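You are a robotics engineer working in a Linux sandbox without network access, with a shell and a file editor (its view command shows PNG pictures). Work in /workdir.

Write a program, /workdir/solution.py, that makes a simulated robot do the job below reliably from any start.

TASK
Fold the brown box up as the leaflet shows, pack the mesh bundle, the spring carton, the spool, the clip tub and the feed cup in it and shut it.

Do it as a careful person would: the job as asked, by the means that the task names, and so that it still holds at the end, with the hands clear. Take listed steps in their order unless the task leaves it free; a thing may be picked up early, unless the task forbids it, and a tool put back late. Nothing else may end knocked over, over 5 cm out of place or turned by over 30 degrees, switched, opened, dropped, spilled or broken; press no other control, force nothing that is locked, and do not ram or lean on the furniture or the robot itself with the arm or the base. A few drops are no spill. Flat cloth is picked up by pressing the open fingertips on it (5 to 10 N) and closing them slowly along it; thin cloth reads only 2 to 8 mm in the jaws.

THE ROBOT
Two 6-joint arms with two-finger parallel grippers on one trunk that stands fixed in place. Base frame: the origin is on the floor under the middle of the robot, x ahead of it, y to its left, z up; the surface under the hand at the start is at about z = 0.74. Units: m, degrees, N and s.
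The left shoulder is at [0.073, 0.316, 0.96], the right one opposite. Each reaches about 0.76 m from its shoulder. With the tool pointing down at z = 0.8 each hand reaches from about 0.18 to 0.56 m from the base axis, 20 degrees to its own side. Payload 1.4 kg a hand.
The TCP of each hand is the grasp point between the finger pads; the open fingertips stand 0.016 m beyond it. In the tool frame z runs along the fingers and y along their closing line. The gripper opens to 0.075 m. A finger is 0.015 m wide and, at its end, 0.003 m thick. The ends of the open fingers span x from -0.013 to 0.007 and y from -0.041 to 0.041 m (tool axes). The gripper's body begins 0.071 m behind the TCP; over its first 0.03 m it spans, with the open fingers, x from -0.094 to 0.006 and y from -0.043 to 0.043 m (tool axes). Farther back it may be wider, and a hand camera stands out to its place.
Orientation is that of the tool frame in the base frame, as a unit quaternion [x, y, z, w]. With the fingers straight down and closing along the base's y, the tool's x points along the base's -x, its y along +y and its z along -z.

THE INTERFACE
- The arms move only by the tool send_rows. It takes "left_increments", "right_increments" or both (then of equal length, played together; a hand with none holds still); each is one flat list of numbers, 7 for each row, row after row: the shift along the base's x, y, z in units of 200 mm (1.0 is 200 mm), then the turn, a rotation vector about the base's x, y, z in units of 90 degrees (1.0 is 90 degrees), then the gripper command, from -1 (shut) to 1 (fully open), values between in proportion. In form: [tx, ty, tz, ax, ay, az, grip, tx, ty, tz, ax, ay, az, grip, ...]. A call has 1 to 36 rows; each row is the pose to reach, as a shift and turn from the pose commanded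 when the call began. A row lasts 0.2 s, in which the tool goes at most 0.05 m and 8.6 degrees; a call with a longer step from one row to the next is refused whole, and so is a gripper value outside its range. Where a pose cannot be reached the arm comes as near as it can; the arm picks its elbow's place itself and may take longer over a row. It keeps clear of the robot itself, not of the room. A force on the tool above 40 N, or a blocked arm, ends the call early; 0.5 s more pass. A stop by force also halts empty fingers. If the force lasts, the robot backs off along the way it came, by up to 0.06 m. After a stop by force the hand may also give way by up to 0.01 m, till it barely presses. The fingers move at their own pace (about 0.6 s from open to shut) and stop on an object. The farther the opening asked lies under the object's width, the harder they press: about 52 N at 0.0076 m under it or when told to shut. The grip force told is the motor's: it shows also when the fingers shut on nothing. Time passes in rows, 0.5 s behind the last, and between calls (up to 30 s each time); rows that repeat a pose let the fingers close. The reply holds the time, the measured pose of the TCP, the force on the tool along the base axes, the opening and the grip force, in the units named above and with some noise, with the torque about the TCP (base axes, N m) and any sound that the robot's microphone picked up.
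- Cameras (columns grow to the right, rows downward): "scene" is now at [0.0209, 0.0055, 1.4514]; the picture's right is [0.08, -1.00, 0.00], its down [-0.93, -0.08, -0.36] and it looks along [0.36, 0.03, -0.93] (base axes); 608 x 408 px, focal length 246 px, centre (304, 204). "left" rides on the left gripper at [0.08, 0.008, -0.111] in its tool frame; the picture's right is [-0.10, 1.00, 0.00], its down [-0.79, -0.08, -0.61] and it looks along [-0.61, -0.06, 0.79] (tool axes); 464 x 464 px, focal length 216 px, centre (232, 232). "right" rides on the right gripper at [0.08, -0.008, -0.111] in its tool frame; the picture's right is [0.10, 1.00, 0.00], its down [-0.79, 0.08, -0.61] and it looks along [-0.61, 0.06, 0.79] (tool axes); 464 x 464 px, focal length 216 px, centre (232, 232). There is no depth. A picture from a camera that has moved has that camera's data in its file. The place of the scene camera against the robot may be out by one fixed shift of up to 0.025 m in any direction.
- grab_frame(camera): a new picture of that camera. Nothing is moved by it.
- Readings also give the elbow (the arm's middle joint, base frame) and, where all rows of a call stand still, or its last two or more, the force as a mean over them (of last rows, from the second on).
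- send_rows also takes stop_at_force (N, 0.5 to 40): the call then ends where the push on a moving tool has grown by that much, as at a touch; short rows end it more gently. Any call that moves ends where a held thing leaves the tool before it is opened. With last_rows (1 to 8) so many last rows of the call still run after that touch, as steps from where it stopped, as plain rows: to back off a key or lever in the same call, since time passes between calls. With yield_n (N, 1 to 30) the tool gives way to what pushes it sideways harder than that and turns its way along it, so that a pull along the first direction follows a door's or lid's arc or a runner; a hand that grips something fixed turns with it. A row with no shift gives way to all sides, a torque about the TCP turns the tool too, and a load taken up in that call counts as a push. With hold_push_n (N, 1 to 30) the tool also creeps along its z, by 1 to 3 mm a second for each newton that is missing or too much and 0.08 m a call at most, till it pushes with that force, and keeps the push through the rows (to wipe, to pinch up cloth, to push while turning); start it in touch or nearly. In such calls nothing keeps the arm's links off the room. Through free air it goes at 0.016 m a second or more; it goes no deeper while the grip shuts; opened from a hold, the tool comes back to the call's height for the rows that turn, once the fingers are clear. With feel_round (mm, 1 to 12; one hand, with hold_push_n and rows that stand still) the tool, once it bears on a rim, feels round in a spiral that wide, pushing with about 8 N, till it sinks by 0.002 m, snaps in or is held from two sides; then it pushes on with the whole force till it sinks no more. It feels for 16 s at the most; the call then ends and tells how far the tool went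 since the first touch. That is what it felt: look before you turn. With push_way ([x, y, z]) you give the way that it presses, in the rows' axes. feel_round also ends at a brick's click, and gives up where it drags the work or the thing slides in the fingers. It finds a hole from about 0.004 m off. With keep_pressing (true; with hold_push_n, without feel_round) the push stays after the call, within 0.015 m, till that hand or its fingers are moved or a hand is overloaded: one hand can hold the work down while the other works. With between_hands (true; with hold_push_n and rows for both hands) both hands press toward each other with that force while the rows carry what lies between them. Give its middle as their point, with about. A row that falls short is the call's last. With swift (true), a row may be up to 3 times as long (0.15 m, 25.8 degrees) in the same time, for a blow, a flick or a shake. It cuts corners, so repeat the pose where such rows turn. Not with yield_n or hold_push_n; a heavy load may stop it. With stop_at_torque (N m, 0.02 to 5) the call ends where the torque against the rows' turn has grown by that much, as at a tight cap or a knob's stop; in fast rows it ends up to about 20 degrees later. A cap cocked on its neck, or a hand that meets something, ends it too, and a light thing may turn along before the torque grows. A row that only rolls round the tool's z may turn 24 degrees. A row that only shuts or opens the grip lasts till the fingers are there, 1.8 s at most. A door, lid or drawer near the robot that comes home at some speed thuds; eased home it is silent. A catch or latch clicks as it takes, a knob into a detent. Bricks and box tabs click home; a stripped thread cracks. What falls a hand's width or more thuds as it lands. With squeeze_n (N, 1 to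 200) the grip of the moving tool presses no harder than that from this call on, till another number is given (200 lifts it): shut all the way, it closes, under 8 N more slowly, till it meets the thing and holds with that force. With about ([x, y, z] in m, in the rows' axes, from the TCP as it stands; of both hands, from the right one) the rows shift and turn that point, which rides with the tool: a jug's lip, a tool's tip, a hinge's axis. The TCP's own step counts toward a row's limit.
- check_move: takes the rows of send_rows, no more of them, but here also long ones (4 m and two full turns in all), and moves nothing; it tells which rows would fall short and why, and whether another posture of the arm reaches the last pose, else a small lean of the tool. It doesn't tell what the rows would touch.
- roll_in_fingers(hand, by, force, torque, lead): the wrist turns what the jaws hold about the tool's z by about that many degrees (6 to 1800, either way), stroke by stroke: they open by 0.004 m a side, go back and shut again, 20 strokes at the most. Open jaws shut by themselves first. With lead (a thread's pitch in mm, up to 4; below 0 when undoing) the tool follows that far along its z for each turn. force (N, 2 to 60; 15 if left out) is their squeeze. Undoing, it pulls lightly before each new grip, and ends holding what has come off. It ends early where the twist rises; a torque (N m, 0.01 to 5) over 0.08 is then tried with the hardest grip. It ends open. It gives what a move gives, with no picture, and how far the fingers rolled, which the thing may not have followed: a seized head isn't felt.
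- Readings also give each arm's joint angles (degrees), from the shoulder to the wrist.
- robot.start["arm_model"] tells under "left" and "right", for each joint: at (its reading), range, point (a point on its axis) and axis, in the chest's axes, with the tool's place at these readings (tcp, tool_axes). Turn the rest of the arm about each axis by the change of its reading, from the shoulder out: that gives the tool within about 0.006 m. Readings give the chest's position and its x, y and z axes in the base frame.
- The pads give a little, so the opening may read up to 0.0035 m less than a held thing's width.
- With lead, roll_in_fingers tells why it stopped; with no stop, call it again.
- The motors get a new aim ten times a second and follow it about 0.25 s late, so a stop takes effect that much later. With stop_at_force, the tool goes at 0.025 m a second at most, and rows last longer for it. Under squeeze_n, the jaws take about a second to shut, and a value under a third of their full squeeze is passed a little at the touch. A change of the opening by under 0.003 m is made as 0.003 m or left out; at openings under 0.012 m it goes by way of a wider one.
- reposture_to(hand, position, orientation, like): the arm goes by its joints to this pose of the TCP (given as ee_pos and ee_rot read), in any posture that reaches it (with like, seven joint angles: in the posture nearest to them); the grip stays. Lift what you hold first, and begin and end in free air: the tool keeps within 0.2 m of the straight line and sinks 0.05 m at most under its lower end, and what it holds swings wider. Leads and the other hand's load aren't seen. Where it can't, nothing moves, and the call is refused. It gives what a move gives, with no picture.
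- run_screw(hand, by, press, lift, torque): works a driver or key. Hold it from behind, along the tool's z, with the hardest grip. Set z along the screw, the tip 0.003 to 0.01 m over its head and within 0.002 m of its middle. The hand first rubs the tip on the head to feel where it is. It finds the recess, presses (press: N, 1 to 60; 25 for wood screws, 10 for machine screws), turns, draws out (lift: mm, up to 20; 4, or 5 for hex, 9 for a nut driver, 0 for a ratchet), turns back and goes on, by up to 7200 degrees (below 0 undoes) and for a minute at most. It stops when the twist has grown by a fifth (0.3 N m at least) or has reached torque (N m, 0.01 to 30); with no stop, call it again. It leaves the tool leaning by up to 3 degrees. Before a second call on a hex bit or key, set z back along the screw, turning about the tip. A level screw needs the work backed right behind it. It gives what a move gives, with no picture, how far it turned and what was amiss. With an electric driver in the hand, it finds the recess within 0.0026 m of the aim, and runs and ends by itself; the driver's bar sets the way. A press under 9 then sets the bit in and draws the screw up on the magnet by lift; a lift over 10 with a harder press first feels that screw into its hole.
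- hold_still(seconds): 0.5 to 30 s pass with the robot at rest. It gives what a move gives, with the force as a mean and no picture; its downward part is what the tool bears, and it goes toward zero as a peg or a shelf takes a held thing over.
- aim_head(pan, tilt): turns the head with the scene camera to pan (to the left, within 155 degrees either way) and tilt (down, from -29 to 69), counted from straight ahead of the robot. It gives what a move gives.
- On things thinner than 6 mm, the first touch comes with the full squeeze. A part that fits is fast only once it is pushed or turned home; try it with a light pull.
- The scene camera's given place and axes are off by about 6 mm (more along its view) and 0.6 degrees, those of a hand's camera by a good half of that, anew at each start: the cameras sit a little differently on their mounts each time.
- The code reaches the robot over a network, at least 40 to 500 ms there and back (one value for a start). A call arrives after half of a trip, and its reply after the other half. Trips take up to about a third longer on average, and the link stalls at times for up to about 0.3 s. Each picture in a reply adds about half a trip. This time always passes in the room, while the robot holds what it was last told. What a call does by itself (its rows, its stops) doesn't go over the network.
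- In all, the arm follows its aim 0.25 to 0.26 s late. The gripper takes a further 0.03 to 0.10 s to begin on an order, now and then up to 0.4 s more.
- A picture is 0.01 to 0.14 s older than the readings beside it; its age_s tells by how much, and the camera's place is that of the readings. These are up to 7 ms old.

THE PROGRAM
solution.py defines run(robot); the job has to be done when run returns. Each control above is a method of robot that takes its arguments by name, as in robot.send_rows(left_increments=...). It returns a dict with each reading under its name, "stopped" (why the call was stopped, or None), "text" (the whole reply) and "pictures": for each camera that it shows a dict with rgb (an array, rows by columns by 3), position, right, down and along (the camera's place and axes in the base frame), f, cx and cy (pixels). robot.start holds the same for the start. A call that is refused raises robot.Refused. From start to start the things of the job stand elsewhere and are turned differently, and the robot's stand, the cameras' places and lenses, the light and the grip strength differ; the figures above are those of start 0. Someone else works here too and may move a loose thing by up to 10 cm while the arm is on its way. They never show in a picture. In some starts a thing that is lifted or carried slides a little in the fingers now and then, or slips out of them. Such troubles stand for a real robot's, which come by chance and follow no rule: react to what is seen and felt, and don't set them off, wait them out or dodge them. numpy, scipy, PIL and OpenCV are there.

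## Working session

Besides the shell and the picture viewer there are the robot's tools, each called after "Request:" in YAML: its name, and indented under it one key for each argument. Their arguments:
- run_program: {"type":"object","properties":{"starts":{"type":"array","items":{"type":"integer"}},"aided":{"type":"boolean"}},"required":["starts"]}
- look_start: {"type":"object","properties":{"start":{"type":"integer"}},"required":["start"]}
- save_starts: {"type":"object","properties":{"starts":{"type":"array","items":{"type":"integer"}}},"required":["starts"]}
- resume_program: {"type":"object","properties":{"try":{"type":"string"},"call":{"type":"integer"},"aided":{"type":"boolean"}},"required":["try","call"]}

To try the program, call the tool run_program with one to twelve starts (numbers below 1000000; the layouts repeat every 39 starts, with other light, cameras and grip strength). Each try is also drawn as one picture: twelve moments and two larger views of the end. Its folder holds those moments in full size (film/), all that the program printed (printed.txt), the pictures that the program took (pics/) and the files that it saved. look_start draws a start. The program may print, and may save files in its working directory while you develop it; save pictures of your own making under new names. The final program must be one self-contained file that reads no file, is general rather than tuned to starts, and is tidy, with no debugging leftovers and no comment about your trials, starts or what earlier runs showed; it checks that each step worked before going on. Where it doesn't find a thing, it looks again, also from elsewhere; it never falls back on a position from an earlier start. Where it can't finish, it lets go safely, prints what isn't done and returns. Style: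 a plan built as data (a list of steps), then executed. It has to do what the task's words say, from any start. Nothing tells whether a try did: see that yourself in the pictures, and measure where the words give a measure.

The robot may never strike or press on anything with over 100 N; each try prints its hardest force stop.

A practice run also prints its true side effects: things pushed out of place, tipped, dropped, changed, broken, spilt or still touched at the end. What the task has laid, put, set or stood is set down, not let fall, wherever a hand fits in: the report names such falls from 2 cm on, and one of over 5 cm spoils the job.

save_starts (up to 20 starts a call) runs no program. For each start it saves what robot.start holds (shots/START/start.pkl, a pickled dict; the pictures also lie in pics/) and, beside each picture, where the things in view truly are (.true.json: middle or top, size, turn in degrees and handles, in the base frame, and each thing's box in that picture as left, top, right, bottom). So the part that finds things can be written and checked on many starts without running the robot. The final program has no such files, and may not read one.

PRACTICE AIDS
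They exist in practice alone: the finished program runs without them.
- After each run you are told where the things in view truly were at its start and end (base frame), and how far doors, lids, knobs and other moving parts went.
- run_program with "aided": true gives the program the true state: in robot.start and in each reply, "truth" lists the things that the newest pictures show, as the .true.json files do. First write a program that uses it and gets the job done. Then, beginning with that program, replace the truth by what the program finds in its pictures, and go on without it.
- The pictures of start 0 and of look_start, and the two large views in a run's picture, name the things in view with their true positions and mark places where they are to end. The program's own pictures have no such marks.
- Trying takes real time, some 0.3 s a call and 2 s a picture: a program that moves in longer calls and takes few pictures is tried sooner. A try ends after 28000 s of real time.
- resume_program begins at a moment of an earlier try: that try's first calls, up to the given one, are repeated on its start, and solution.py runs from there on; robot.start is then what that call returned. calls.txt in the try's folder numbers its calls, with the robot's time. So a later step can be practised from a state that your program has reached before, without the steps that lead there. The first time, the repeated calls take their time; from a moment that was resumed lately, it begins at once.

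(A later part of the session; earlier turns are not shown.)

```bash
cd /workdir && wc -l src/*.py && cat src/00_head.py src/05_box.py
```

```text
  197 src/00_head.py
   62 src/05_box.py
  235 src/10_rig.py
  113 src/20_see.py
  186 src/40_fold.py
   80 src/45_ears.py
   87 src/50_front.py
   39 src/60_lid.py
   90 src/dev.py
 1089 total
"""Fold the mailer box, pack five things in it and shut it."""
import re

import cv2
import numpy as np
from scipy.ndimage import map_coordinates
from scipy.spatial.transform import Rotation

TABLE = 0.74
MM = 0.001
X, Y, Z = np.eye(3)
HANDS = ('left', 'right')
SIDE = {'left': 1, 'right': -1}
OTHER = {'left': 'right', 'right': 'left'}


class Failed(Exception):
    """A step could not be done."""


# ---------------------------------------------------------------- geometry

def unit(v):
    v = np.asarray(v, float)
    return v / np.linalg.norm(v)


def turn(vec):
    return cv2.Rodrigues(np.asarray(vec, float))[0]


def rot(axis, degrees):
    return turn(unit(axis) * np.radians(degrees))


def rotvec(R):
    return Rotation.from_matrix(R).as_rotvec()


def pose(p=(0, 0, 0), R=np.eye(3)):
    T = np.eye(4)
    T[:3, :3], T[:3, 3] = R, p
    return T


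def inv(T):
    return pose(-T[:3, :3].T @ T[:3, 3], T[:3, :3].T)


def apply(T, points):
    return np.asarray(points, float) @ T[:3, :3].T + T[:3, 3]


def axes(z, x):
    """The rotation with this z axis and its x axis as near to x as can be."""
    z = unit(z)
    x = unit(np.asarray(x, float) - z * (z @ x))
    return np.column_stack([x, np.cross(z, x), z])


def about(point, axis, degrees):
    R = rot(axis, degrees)
    return pose(np.asarray(point) - R @ point, R)


def nudged(T, twist):
    """T shifted by twist[:3] and turned about its own origin by twist[3:]."""
    return pose(T[:3, 3] + twist[:3], turn(twist[3:]) @ T[:3, :3])


def shifted(T, shift):
    return pose(T[:3, 3] + shift, T[:3, :3])


def twist_to(A, B):
    return np.r_[B[:3, 3] - A[:3, 3], rotvec(B[:3, :3] @ A[:3, :3].T)]


def cross(a, b):
    return np.stack([a[..., 1] * b[..., 2] - a[..., 2] * b[..., 1],
                     a[..., 2] * b[..., 0] - a[..., 0] * b[..., 2],
                     a[..., 0] * b[..., 1] - a[..., 1] * b[..., 0]], -1)


DOWN = axes(-Z, -X)


# ---------------------------------------------------------------- the arms

JOINTS = [0, 1, 3, 4, 5, 6]
FRICTION = np.array([0.24, 0.65, 0.55, 0.38, 0.42, 0.35])   # degrees that a joint trails its aim
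PLAY = np.array([0.18, 0.05, 0.04, 0.05, 0.07, 0.04])       # degrees of backlash, each way
STIFFNESS = np.array([80, 80, 80, 10, 10, 10])              # N m a radian
TIP = np.array([0.002, 0, 0.0155])                          # the end of the shut fingers, tool frame
SAG = np.array([0.0, 0.07, 0.05, 0.55, 0.35, 0.0])          # degrees for each N m of weight
HAND_BALLS = MM * np.array([                                # the hand as balls: x, y, z, radius
    (0, 30, 0, 16), (0, -30, 0, 16), (-14, 36, -28, 24), (-14, -36, -28, 24), (-35, 38, -58, 30), (-35, -38, -58, 30),
    (-72, 25, -78, 34), (-72, -25, -78, 34), (-18, 25, -84, 34), (-18, -25, -84, 34), (-44, 0, -125, 40),
    (-44, 0, -166, 42), (25, 0, -135, 22), (82, 0, -118, 34)])


class Arm:
    """Kinematics of one arm; angles in degrees."""

    def __init__(self, start, hand):
        model = start['arm_model'][hand]
        chest = pose(start['chest position'], np.array(start['chest axes']).T)
        self.side, self.zero = SIDE[hand], np.array(model['at'])[JOINTS]
        self.low, self.high = np.array(model['range'])[JOINTS].T
        self.points = apply(chest, np.array(model['point'])[JOINTS])
        self.axes = np.array([chest[:3, :3] @ unit(model['axis'][j]) for j in JOINTS])
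        tool = Rotation.from_matrix(np.array(model['tool_axes']).T).as_matrix()
        self.tool = chest @ pose(model['tcp'], tool)

    def chain(self, q):
        """The tool's pose, and a point on and the direction of each joint's axis."""
        R, t = np.eye(3), np.zeros(3)
        points, dirs = np.empty((6, 3)), np.empty((6, 3))
        for j, angle in enumerate(np.radians(q - self.zero)):
            points[j], dirs[j] = R @ self.points[j] + t, R @ self.axes[j]
            Q = turn(dirs[j] * angle)
            R, t = Q @ R, Q @ (t - points[j]) + points[j]
        return pose(t, R) @ self.tool, points, dirs

    def fk(self, q):
        return self.chain(q)[0]

    def jacobian(self, q, point=(0, 0, 0)):
        T, points, dirs = self.chain(q)
        return np.vstack([cross(dirs, apply(T, point) - points).T, dirs.T])

    def strain(self, q, wrench):
        """How far the aim must lie beyond q for the fingertips to put this force and torque on things."""
        return np.degrees(self.jacobian(q, TIP).T @ wrench / STIFFNESS) if np.any(wrench) else 0

    def ik(self, goal, q, rounds=30):
        """Joint angles near q for this pose, and how far they miss it (m)."""
        weight = np.array([1, 1, 1, 0.15, 0.15, 0.15])
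        for _ in range(rounds):
            T, points, dirs = self.chain(q)
            miss = weight * np.r_[goal[:3, 3] - T[:3, 3], cv2.Rodrigues(goal[:3, :3] @ T[:3, :3].T)[0].ravel()]
            if miss @ miss < 1e-9:
                break
            J = weight[:, None] * np.vstack([cross(dirs, T[:3, 3] - points).T, dirs.T])
            step = np.degrees(np.linalg.solve(J.T @ J + 2e-5 * np.eye(6), J.T @ miss))
            q = np.clip(q + step * min(1, 25 / (abs(step).max() + 1e-9)), self.low, self.high)
        return q, np.linalg.norm(miss)

    def posture(self, T):
        """Joint angles for a pose or an array of poses, and the degrees left to the nearest joint limit
        or to a straight elbow (below 0: out of reach)."""
        x, z = T[..., :3, 0], T[..., :3, 2]
        wrist = T[..., :3, 3] - 0.044 * x - 0.1662 * z - self.points[0]
        swing = np.arctan2(wrist[..., 1], wrist[..., 0])
        ahead = np.stack([np.cos(swing), np.sin(swing), 0 * swing], -1)
        pitch = np.arctan2(-z[..., 2], (z * ahead).sum(-1))
        yaw = np.arcsin(np.clip(cross(ahead, z)[..., 2], -1, 1))
        under = -np.sin(pitch)[..., None] * ahead - np.cos(pitch)[..., None] * Z
        roll = np.arctan2((cross(under, x) * z).sum(-1), (under * x).sum(-1))
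        out = np.hypot(wrist[..., 0], wrist[..., 1]) - 0.02 - 0.0741 * np.cos(pitch)
        up = wrist[..., 2] - 0.0409 + 0.0741 * np.sin(pitch)
        upper, fore, span = 0.264, 0.2523, np.hypot(out, up)
        bend = np.arccos(np.clip((span ** 2 - upper ** 2 - fore ** 2) / (2 * upper * fore), -1, 1))
        shoulder = np.arctan2(out, up) - np.arctan2(fore * np.sin(bend), upper + fore * np.cos(bend))
        elbow = bend + np.radians(13.8)
        q = np.degrees(np.stack([-self.side * swing, shoulder, elbow, pitch - shoulder - elbow + np.pi / 2,
                                 np.pi / 2 + self.side * yaw, -self.side * roll], -1))
        room = np.minimum(q - self.low, self.high - q).min(-1)
        return q, np.minimum(room, np.degrees(bend) - 15 - 1000 * np.maximum(0, span - upper - fore))

    def room(self, path):
        """The least room to the joint limits along a path."""
        return self.posture(np.array(path))[1].min(-1)

    def balls(self, T):
        """The hand and the arm as balls (x, y, z, radius) for a pose or an array of poses."""
        q = np.radians(self.posture(T)[0])
        ahead = np.stack([np.cos(q[..., 0]), -self.side * np.sin(q[..., 0]), 0 * q[..., 0]], -1)
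        shoulder = self.points[0] + 0.02 * ahead + 0.0409 * Z
        elbow = shoulder + 0.264 * (np.sin(q[..., 1:2]) * ahead + np.cos(q[..., 1:2]) * Z)
        pitch = q[..., 1:4].sum(-1, keepdims=True) - np.pi / 2
        hand = np.swapaxes(T[..., :3, :3] @ HAND_BALLS[:, :3].T + T[..., :3, 3:], -1, -2)
        knuckle = hand[..., 11, :] - 0.0741 * (np.cos(pitch) * ahead - np.sin(pitch) * Z)
        links = np.stack([a + t * (b - a) for a, b in ((shoulder, elbow), (elbow, knuckle)) for t in np.linspace(0.2, 1, 5)], -2)
        radii = np.r_[HAND_BALLS[:, 3], [0.05] * 4, 0.07, 0.06, [0.045] * 4]
        middles = np.concatenate([hand, links], -2)
        return np.concatenate([middles, np.broadcast_to(radii[:, None], middles.shape[:-1] + (1,))], -1)

    def sag(self, q):
        """How far the joints give under the arm's weight."""
        T, points, dirs = self.chain(q)
        places = np.array([(points[1] + points[2]) / 2, (points[2] + points[3]) / 2, (points[3] + points[4]) / 2,
                           points[5], apply(T, [-0.028, 0, -0.1])])
        masses = np.array([1.2, 1.0, 0.45, 0.4, 0.78])
        borne = np.arange(1, 6)[None] >= np.arange(6)[:, None]
        levers = cross(places[None] - points[:, None], -9.81 * Z) * (borne * masses)[..., None]
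        return SAG * (levers.sum(1) * dirs).sum(1)


# ---------------------------------------------------------------- the box

CARD = 0.003


class Panel:
    """A piece of the blank. Millimetres on the flat blank: x to its right, y toward the lid."""

    def __init__(self, parent, crease, out, corners):
        self.parent = parent
        self.crease, self.out = np.r_[np.multiply(crease, MM), CARD / 2], np.r_[out, 0.0]
        self.axis = np.cross(self.out, Z)
        self.corners = np.array(corners) * MM
        self.length = ((self.corners - self.crease[:2]) @ self.out[:2]).max()


def both_ways(half):
    return half + [(-x, y) for x, y in half[::-1]]


PANELS = {
    'base': Panel(None, (0, 0), (1, 0), both_ways([(91.5, -86.7), (91.5, 86.7)])),
    'front wall': Panel('base', (0, -86.7), (0, -1), both_ways([(92, -129.6), (92, -86.7)])),
    'wall top': Panel('front wall', (0, -129.6), (0, -1), both_ways([(89, -136.2), (89, -129.6)])),
    'inner wall': Panel('wall top', (0, -136.2), (0, -1), both_ways([(86.2, -176.6), (89, -136.2)])),
    'back wall': Panel('base', (0, 86.7), (0, 1), both_ways([(92, 86.7), (92, 129.7)])),
    'lid': Panel('back wall', (0, 129.7), (0, 1), both_ways([(87, 129.7), (87, 286.3), (82, 292.7)])),
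    'lid flap': Panel('lid', (0, 292.7), (0, 1), both_ways([(82, 292.7), (70.5, 327.4)]))}
for end, sign in (('right', 1), ('left', -1)):
    for name, parent, crease, out, corners in (
            ('side', 'base', (91.5, 0), (1, 0), [(91.5, -83.4), (134.7, -83.4), (134.7, 83.4), (91.5, 83.4)]),
            ('front ear', end + ' side', (114, -83.4), (0, -1),
             [(94.7, -138.2), (122.8, -138.2), (133, -118.1), (133, -83.4), (94.7, -83.4)]),
            ('back ear', end + ' side', (114, 83.4), (0, 1),
             [(94.7, 83.4), (133, 83.4), (133, 114.4), (122.8, 134.6), (94.7, 134.6)]),
            ('lid wing', 'lid', (87, 215), (1, 0),
             [(87, 136), (98, 139.9), (107.8, 150), (114.9, 160.9), (122, 175), (122, 272.7), (87, 286.3)])):
        PANELS[end + ' ' + name] = Panel(parent, np.multiply(crease, (sign, 1)), np.multiply(out, (sign, 1)),
                                         [(sign * x, y) for x, y in corners[::sign]])
HINGE = {name: 32 + k for k, name in enumerate(PANELS) if k}     # where the estimate keeps each fold's angle


def panel_frames(state):
    """For each panel, the motion that takes it from the flat blank to where it is."""
    x, y, yaw = state[BOX]
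    frames = {'base': pose([x, y, TABLE], turn(yaw * Z))}
    for name, index in HINGE.items():
        panel = PANELS[name]
        R = turn(panel.axis * state[index])
        frames[name] = frames[panel.parent] @ pose(panel.crease - R @ panel.crease, R)
    return frames


def rest_after(folded):
    """The angle that a crease springs back to from this fold."""
    return max(0, 0.61 * (folded - 11))


def fold_for(rest):
    return rest / 0.61 + 11
```

```bash
cd /workdir && cat src/10_rig.py src/dev.py
```

```text
# ---------------------------------------------------------------- calibration and motion

OFFSET = {'left': slice(0, 6), 'right': slice(12, 18)}      # joint offsets, radians
MOUNT = {'left': slice(6, 12), 'right': slice(18, 24), 'scene': slice(24, 30)}
BOX = slice(30, 33)                                         # x, y, yaw
SLACK = np.array([0.125, 0.38])                              # farther from its aim than this, an arm counts as blocked


def wrench(push):
    """Forces, filled up with zero torques where they have none."""
    push = np.asarray(push, float)
    return push if push.shape[-1] == 6 else np.concatenate([push, 0 * push], -1)


class Rig:
    """The robot, with a running estimate of its own errors and of the box's place."""

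    def __init__(self, robot):
        self.robot = robot
        self.arm = {h: Arm(robot.start, h) for h in HANDS}
        self.state = np.zeros(33 + len(HINGE))
        arm = [0.012] * 3 + [0.035] * 3 + [0.003] * 3 + [0.006] * 3
        self.cov = np.diag(np.square(arm + arm + [0.015] * 3 + [0.012] * 3 + [1, 1, 1] + [0.001] * len(HINGE)))
        self.q, self.play, self.read = {}, {h: np.zeros(6) for h in HANDS}, {}
        self.take(robot.start)
        self.aim = dict(self.read)
        self.lead = {h: np.zeros(6) for h in HANDS}
        self.goal = {h: self.tool(h) for h in HANDS}
        self.grip = {h: 0.075 for h in HANDS}
        self.push = {h: np.zeros(6) for h in HANDS}
        self.adrift = set(HANDS)

    def take(self, reply):
        """Note the readings of a reply."""
        self.reply = reply
        for h in HANDS:
            self.read[h] = pose(reply[h + '_ee_pos'], Rotation.from_quat(reply[h + '_ee_rot']).as_matrix())
            q = self.arm[h].ik(self.read[h], np.array(reply[h + '_joint angles'])[JOINTS], 4)[0]
            self.play[h] = np.clip(self.play[h] - (q - self.q.get(h, q)), -PLAY, PLAY)
            self.q[h] = q
        return reply

    def error(self, h, q, state=None):
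        """True joint angles minus read ones, backlash apart."""
        return np.degrees((self.state if state is None else state)[OFFSET[h]]) + self.arm[h].sag(q)

    def tool(self, h, state=None):
        """Where the tool truly is."""
        return self.arm[h].fk(self.q[h] + self.play[h] + self.error(h, self.q[h], state))

    def force(self, h):
        return np.array(self.reply[h + '_ft_force'])

    def width(self, h):
        return self.reply[h + '_grip_width']

    def box(self, state=None):
        x, y, yaw = (self.state if state is None else state)[BOX]
        return pose([x, y, TABLE], turn(yaw * Z))

    def angle(self, name):
        return np.degrees(self.state[HINGE[name]])

    def camera(self, shot, state=None):
        """Where a picture was truly taken from."""
        state = self.state if state is None else state
        mount = nudged(np.eye(4), state[MOUNT[shot.name]])
        if shot.name == 'scene':
            return shot.given @ mount
        arm = self.arm[shot.name]
        true = arm.fk(shot.q + shot.play + self.error(shot.name, shot.q, state))
        return true @ inv(arm.fk(shot.q)) @ shot.given @ mount

    def update(self, residual, noise):
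        """Kalman step; residual(state) should be zero, give or take the noise's covariance."""
        state = self.state.copy()
        for _ in range(2):
            r = residual(state)
            H = np.array([(residual(state + 1e-5 * e) - r) / 1e-5 for e in np.eye(len(state))]).T
            S = H @ self.cov @ H.T + noise
            gain = np.linalg.solve(S, H @ self.cov).T
            surprise = r + H @ (self.state - state)
            state = self.state - gain @ surprise
        self.state, self.cov = state, self.cov - gain @ S @ gain.T
        return surprise @ np.linalg.solve(S, surprise)

    def look(self, name):
        return Shot(self, name, self.robot.grab_frame(camera=name)['pictures'][name])

    def send(self, aims, grips, loose=False, **options):
        """Play lists of aims (poses as the robot reads them), 36 rows a call. Tells why it stopped.
        With loose, it goes on when the robot finds that something has left the fingers."""
        aims, grips = {h: list(aims[h]) for h in aims}, {h: list(grips[h]) for h in aims}
        while any(aims.values()):
            self.fill_in(aims, grips)
            rows = {h + '_increments': [float(v) for T, grip in zip(aims[h][:36], grips[h]) for v in np.r_[
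                twist_to(self.aim[h], T) / np.repeat([0.2, np.pi / 2], 3), np.clip(grip / 0.0375 - 1, -1, 1)]] for h in aims}
            reply = self.take(self.robot.send_rows(**rows, **options))
            stopped = reply['stopped'] or ('out of reach' if 'out of reach' in reply['text'] else None)
            row = re.search(r'row (\d+)', stopped or '')
            done = int(row.group(1)) - 1 if row else min(36, *map(len, aims.values())) - 1
            for h in aims:
                self.aim[h], self.grip[h] = self.read[h] if stopped else aims[h][done], grips[h][done]
            self.adrift |= set(aims) if stopped else set()
            if stopped and not (loose and 'left the tool' in stopped):
                for h in aims:
                    self.goal[h], self.lead[h], self.push[h] = self.tool(h), np.zeros(6), np.zeros(6)
                return stopped
            for h in aims:
                back = [nudged(self.aim[h], k / 6 * twist_to(self.aim[h], aims[h][done])) for k in range(1, 7)] if stopped else []
                aims[h], grips[h] = back + aims[h][done + 1:], [grips[h][done]] * len(back) + grips[h][done + 1:]
        return None

    def fill_in(self, aims, grips):
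        """Put rows between aims that lie farther apart than a row can go."""
        k = 0
        while k < len(next(iter(aims.values()))):
            before = {h: aims[h][k - 1] if k else self.aim[h] for h in aims}
            moves = {h: twist_to(before[h], aims[h][k]) for h in aims}
            if any(np.linalg.norm(m[:3]) > 0.047 or np.linalg.norm(m[3:]) > 0.138 for m in moves.values()):
                for h in aims:
                    aims[h].insert(k, nudged(before[h], moves[h] / 2))
                    grips[h].insert(k, grips[h][k])
            else:
                k += 1

    def anchor_aim(self, h):
        """After a stop the robot's aim is not known exactly: set it anew. The hand must be in free air."""
        if h in self.adrift:
            try:
                self.take(self.robot.reposture_to(hand=h, position=list(self.aim[h][:3, 3]), like=self.reply[h + '_joint angles'],
                                                  orientation=list(Rotation.from_matrix(self.aim[h][:3, :3]).as_quat())))
                self.adrift.discard(h)
            except self.robot.Refused:
                pass

    def follow(self, paths, grips=None, pushes=None, step=0.03, rest=1, lead=True, **options):
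        """Take each hand through its list of true poses; the lists are played together."""
        paths = {h: [self.goal[h]] + list(path) for h, path in paths.items()}
        grips = {h: np.broadcast_to((grips or {}).get(h, self.grip[h]), len(paths[h]) - 1) for h in paths}
        pushes = {h: np.vstack([self.push[h], np.broadcast_to(wrench((pushes or {}).get(h, np.zeros(3))), (len(paths[h]) - 1, 6))])
                  for h in paths}
        aims, widths = {h: [] for h in paths}, {h: [] for h in paths}
        q = {h: self.arm[h].ik(self.goal[h], self.q[h])[0] for h in paths}
        for k in range(len(next(iter(grips.values())))):
            moves = {h: twist_to(path[k], path[k + 1]) for h, path in paths.items()}
            count = max(max(np.linalg.norm(m[:3]) / step, np.linalg.norm(m[3:]) / min(0.115, 8 * step),
                            np.linalg.norm((pushes[h][k + 1] - pushes[h][k]) * [1, 1, 1, 5, 5, 5]) / 3) for h, m in moves.items())
            for share in np.linspace(0, 1, max(1, int(np.ceil(count))) + 1)[1:]:
                for h in paths:
                    new = self.arm[h].ik(nudged(paths[h][k], share * moves[h]), q[h])[0]
                    if lead:
                        self.lead[h] = np.clip(self.lead[h] + 3 * (new - q[h]) * FRICTION, -FRICTION - PLAY, FRICTION + PLAY)
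                    q[h] = new
                    strain = self.arm[h].strain(new, pushes[h][k] + share * (pushes[h][k + 1] - pushes[h][k]))
                    if np.any(strain):
                        lag = twist_to(self.arm[h].fk(new), self.arm[h].fk(new + strain)).reshape(2, 3)
                        strain /= max(1, *np.linalg.norm(lag, axis=1) / SLACK)
                    aims[h].append(self.arm[h].fk(new - self.error(h, new) + self.lead[h] + strain))
                    widths[h].append(grips[h][k])
        for h in paths:
            aims[h] += aims[h][-1:] * rest
            widths[h] += widths[h][-1:] * rest
            self.goal[h], self.push[h] = paths[h][-1], pushes[h][-1]
        return self.send(aims, widths, **options)

    def go(self, h, *path, grip=None, push=(0, 0, 0), **options):
        return self.follow({h: path}, None if grip is None else {h: grip}, {h: push}, **options)

    def gap(self, h, path, other=None):
        """The least distance between this arm on a path and the other arm."""
        mine = self.arm[h].balls(np.array(path)).reshape(-1, 1, 4)
        its = self.arm[OTHER[h]].balls(self.goal[OTHER[h]] if other is None else other)
        return (np.linalg.norm(mine[..., :3] - its[:, :3], axis=-1) - mine[..., 3] - its[:, 3]).min()

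    def travel(self, h, T, height=0.1, grip=None):
        """Go up to this height over the table, across, round the other arm if need be, and down to T."""
        def raised(T):
            return shifted(T, max(0, TABLE + height - T[2, 3]) * Z)

        def sweep(A, B):
            first, last = arm.posture(A)[0], arm.posture(B)[0]
            return [raised(arm.fk(q)) for q in np.linspace(first, last, 2 + int(abs(last - first).max() / 5.5))[1:-1]] + [B]

        arm, start, end, ways = self.arm[h], raised(self.goal[h]), raised(T), []
        if h in self.adrift:
            self.go(h, start, rest=0)
            self.anchor_aim(h)
        for aside in (0, 0.06, 0.12, 0.2):
            stops = [start] + [shifted(A, aside * unit([-0.4, SIDE[h], 0])) for A in (start, end) if aside] + [end]
            way = [start] + [P for A, B in zip(stops, stops[1:]) for P in sweep(A, B)]
            ways.append((min(0.02, self.gap(h, way)), -aside, way))
        return self.go(h, *max(ways, key=lambda w: w[:2])[2], T, grip=grip, step=0.04)

    def force_along(self, h, path, grips, points, most=14, gain=0.9):
        """Take a point of the tool along a path, pushing harder wherever it falls behind."""
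        force = self.push[h][:3]
        for T, grip, point in zip(path, np.broadcast_to(grips, len(path)), np.broadcast_to(points, (len(path), 3))):
            push = np.r_[force, np.cross(T[:3, :3] @ (point - TIP), force)]
            stopped = self.go(h, T, grip=grip, push=push, step=0.012, rest=0, loose=True)
            if stopped:
                return stopped
            J = self.arm[h].jacobian(self.q[h], point)[:3]
            miss = apply(T, point) - apply(self.tool(h), point)
            force = force + gain * np.linalg.solve(J / STIFFNESS @ J.T, miss)
            force *= min(1, most / np.linalg.norm(force))
            if TRACE: trace(self, h, f'miss {np.round(self.box()[:3,:3].T @ miss * 1000)} f {np.round(self.box()[:3,:3].T @ force)[1:]}')
        return None

    def felt(self, h):
        """The force that the fingertips put on things, from how far the joints lag behind their aim."""
        arm = self.arm[h]
        lag = arm.ik(self.aim[h], self.q[h])[0] - self.q[h]
        J = np.degrees(arm.jacobian(self.q[h], TIP)[:3].T / STIFFNESS[:, None])
        return np.linalg.lstsq(J / FRICTION[:, None], lag / FRICTION, rcond=None)[0]

    def settle(self, h, within=0.001, rounds=3):
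        """Work off what friction has left of the way to the goal."""
        arm = self.arm[h]
        for _ in range(rounds):
            miss = twist_to(self.tool(h), self.goal[h])
            if np.linalg.norm(miss[:3]) < within:
                break
            J = np.radians(arm.jacobian(self.q[h])) * np.array([1, 1, 1, 0.05, 0.05, 0.05])[:, None]
            need = np.linalg.solve(J.T @ J + 1e-7 * np.eye(6), J.T @ (miss * [1, 1, 1, 0.05, 0.05, 0.05]))
            aim = arm.ik(self.aim[h], self.q[h])[0]
            ahead = aim - self.q[h]
            slack = np.where(ahead * need < 0, -ahead + np.sign(need) * 0.6 * FRICTION, 0) * (abs(need) > 0.12)
            aim = aim + np.clip(need, -1.2, 1.2) + slack
            true = arm.ik(self.goal[h], self.q[h])[0]
            self.lead[h] = aim - true + self.error(h, true)
            self.send({h: [arm.fk(aim)] * 2}, {h: [self.grip[h]] * 2})
        return twist_to(self.tool(h), self.goal[h])[:3]


import pickle, sys, os, time
np.set_printoptions(precision=1, suppress=True, linewidth=200)
TRACE = False
_LOG = open('log.txt', 'w')
def log(*a):
    print(*a, file=_LOG, flush=True)
class Counted:
    def __init__(s, robot, n=0): s._r = robot; s.n = n; s.seen = {}; s.truth = []; s.start = robot.start; s.Refused = robot.Refused
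    def __getattr__(s, k):
        f = getattr(s._r, k)
        def g(**kw):
            s.n += 1
            r = f(**kw); s.truth = r.get('truth', getattr(s, 'truth', [])); s.seen.update({t['name'].replace('brown box ', ''): t['now'] for t in s.truth if 'now' in t})
            extra = [l for l in r['text'].split('\n') if not l.startswith(('left_', 'right_', 'chest', 'head', 'time_s', 'stops so far', 'left joints allow', 'you aimed', 'right joints allow'))]
            if extra and k != 'grab_frame': log('   !', s.n, k, str(extra)[:200], '|', str(r.get('stopped'))[:40])
            return r
        return g
def save(rig, tag, extra=None):
    r = rig.robot; rig.robot = None
    pickle.dump(({k: v for k, v in rig.__dict__.items() if k not in ('arm',)}, {h: a.__dict__ for h, a in rig.arm.items()}, r.n, extra), open(f'cp_{tag}.pkl', 'wb')); rig.robot = r
    log('CHECKPOINT', tag, 'call', r.n)
def load(robot, path):
    import glob
    d, arms, n, extra = pickle.load(open(sorted(glob.glob('/workdir/runs/' + path))[-1], 'rb'))
    rig = Rig.__new__(Rig); rig.__dict__.update(d); rig.robot = Counted(robot, n); rig.arm = {}
    for h in HANDS:
        rig.arm[h] = Arm.__new__(Arm); rig.arm[h].__dict__.update(arms[h]); rig.arm[h].side = SIDE[h]
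    rig.extra = extra; rig.adrift = getattr(rig, 'adrift', set(HANDS)); rig.robot.seen = {k: rig.angle(k) for k in HINGE if len(rig.state) > 33}
    if len(rig.state) == 33:
        n = len(HINGE); rig.state = np.r_[rig.state, np.zeros(n)]; c = np.eye(33 + n) * 1e-6; c[:33, :33] = rig.cov; rig.cov = c
    rig.push = {h: wrench(getattr(rig, 'push', {}).get(h, np.zeros(3))) for h in HANDS}
    return rig
def truth(rig, pic=True):
    if pic: rig.look('scene')
    T = {t['name'].replace('brown box ', ''): t for t in rig.robot.truth}
    b = T.get('brown box', {})
    return str((b.get('centre'), b.get('yaw'), b.get('tilt'))) + ' ' + ' '.join(f"{k}={t['now']:.0f}" for k, t in sorted(T.items()) if 'now' in t and abs(t['now']) > 0.6)
def park(rig):
    rig.follow({h: [pose([0.25, 0.36 * SIDE[h], 0.97], DOWN)] for h in HANDS})
def calibrate(rig):
    park(rig)
    shot = rig.look('scene')
    box, score = match_blank(shot, rig.camera(shot), np.array([0.42, 0.05]), np.radians(np.r_[-50:51:3, 130:231:3]), 0.3)
    rig.state[BOX] = box
    log('match', box[:2] * 1000, np.degrees(box[2]), score, sight_blank(rig, 'scene'))
    c = rig.box()[:3, 3]
    for h in HANDS:
        s = SIDE[h]; first = True
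        for dp, yaw, lean in [((-.04, .06, .15), 45, (0, -10)), ((-.03, .02, .08), 90, (-20, 0)), ((-.05, -.04, .07), 10, (-25, 0)), ((0, 0, .07), 50, (10, -25)), ((-.05, .05, .06), 110, (0, 0))]:
            T = pose(c + np.array(dp) * [1, s, 1], turn(np.radians([lean[0] * s, lean[1], 0])) @ rot(Z, -s * yaw) @ DOWN)
            q, e = rig.arm[h].ik(T, rig.q[h])
            rig.go(h, rig.arm[h].fk(q)); n = sight_blank(rig, h, first); first = first and n < 90
            log(h, round(e, 4), n, rig.state[BOX][:2] * 1000, np.degrees(rig.state[32]).round(2), np.degrees(rig.state[OFFSET[h]]), rig.state[MOUNT[h]][:3] * 1000)
        rig.go(h, shifted(rig.goal[h], 0.06 * Z), pose([0.25, 0.36 * s, 0.97], DOWN))
def at(B, p, R, point=TIP):
    """tool pose with its point at p (box frame, mm), R in the world"""
    return pose(apply(B, np.array(p) * MM) - R @ point, R)
def tipin(rig, h, point=TIP):
    return apply(inv(rig.box()) @ rig.tool(h), point) * 1000

def true_state(rig):
    T = {t['name'].replace('brown box ', ''): t for t in rig.robot.truth}
    a, b = [], []
    for k in ('front wall', 'back wall', 'left side', 'right side'):
        if k in T: a.append(PANELS[k].crease[:2]); b.append(T[k]['pivot'][:2])
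    P = None
    if 'brown box' in T:
        a.append([0, 0]); b.append(T['brown box']['centre'][:2]); a = np.array(a) @ [1, 1j]; b = np.array(b) @ [1, 1j]
        yaw = np.angle(((b - b.mean()) * np.conj(a - a.mean())).sum() + 0.01 * np.exp(1j * np.radians(T['brown box']['yaw'])))
        c = b.mean() - a.mean() * np.exp(1j * yaw); P = pose([c.real, c.imag, TABLE], turn(yaw * Z))
    return P, dict(rig.robot.seen)
def aided_observe(rig):
    rig.look('scene'); P, ang = true_state(rig)
    if P is not None:
        if not hasattr(rig, 'gauge'): rig.gauge = rig.box() @ inv(P)
        P = rig.gauge @ P; rig.state[BOX] = P[0, 3], P[1, 3], np.arctan2(P[1, 0], P[0, 0])
    for k, v in ang.items(): rig.state[HINGE[k]] = np.radians(v)
def brief(rig):
    P, ang = true_state(rig)
    return ('' if P is None else f'box {P[0,3]*1000:.0f} {P[1,3]*1000:.0f} {np.degrees(np.arctan2(P[1,0],P[0,0])):.1f} ') + ' '.join(f"{''.join(w[0] for w in k.split()).upper()}={v:.0f}" for k, v in sorted(ang.items()) if abs(v - getattr(rig, 'quiet', {}).get(k, 0)) > 1.5)
def trace(rig, h, tag=''):
    g = rig.width(h); T = inv(rig.box()) @ rig.tool(h)
    P, _ = true_state(rig)
    if P is not None and hasattr(rig, 'gauge'): T = inv(rig.gauge @ P) @ rig.tool(h)
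    a, b = (apply(T, TIP + [0, s * g / 2, 0]) * 1000 for s in (1, -1))
    log(' ', tag, h[0], a, b, 'g', round(g * 1000, 1), rig.reply[h + '_grasp_force'], 'roll', round(np.degrees(np.arcsin(T[2, 1])), 1), 'F', np.round(rig.box()[:3, :3].T @ rig.force(h)).astype(int), brief(rig))
def hush(rig):
    rig.quiet = {}; log('STATE', brief(rig)); rig.quiet = {k: rig.angle(k) for k in HINGE}
```

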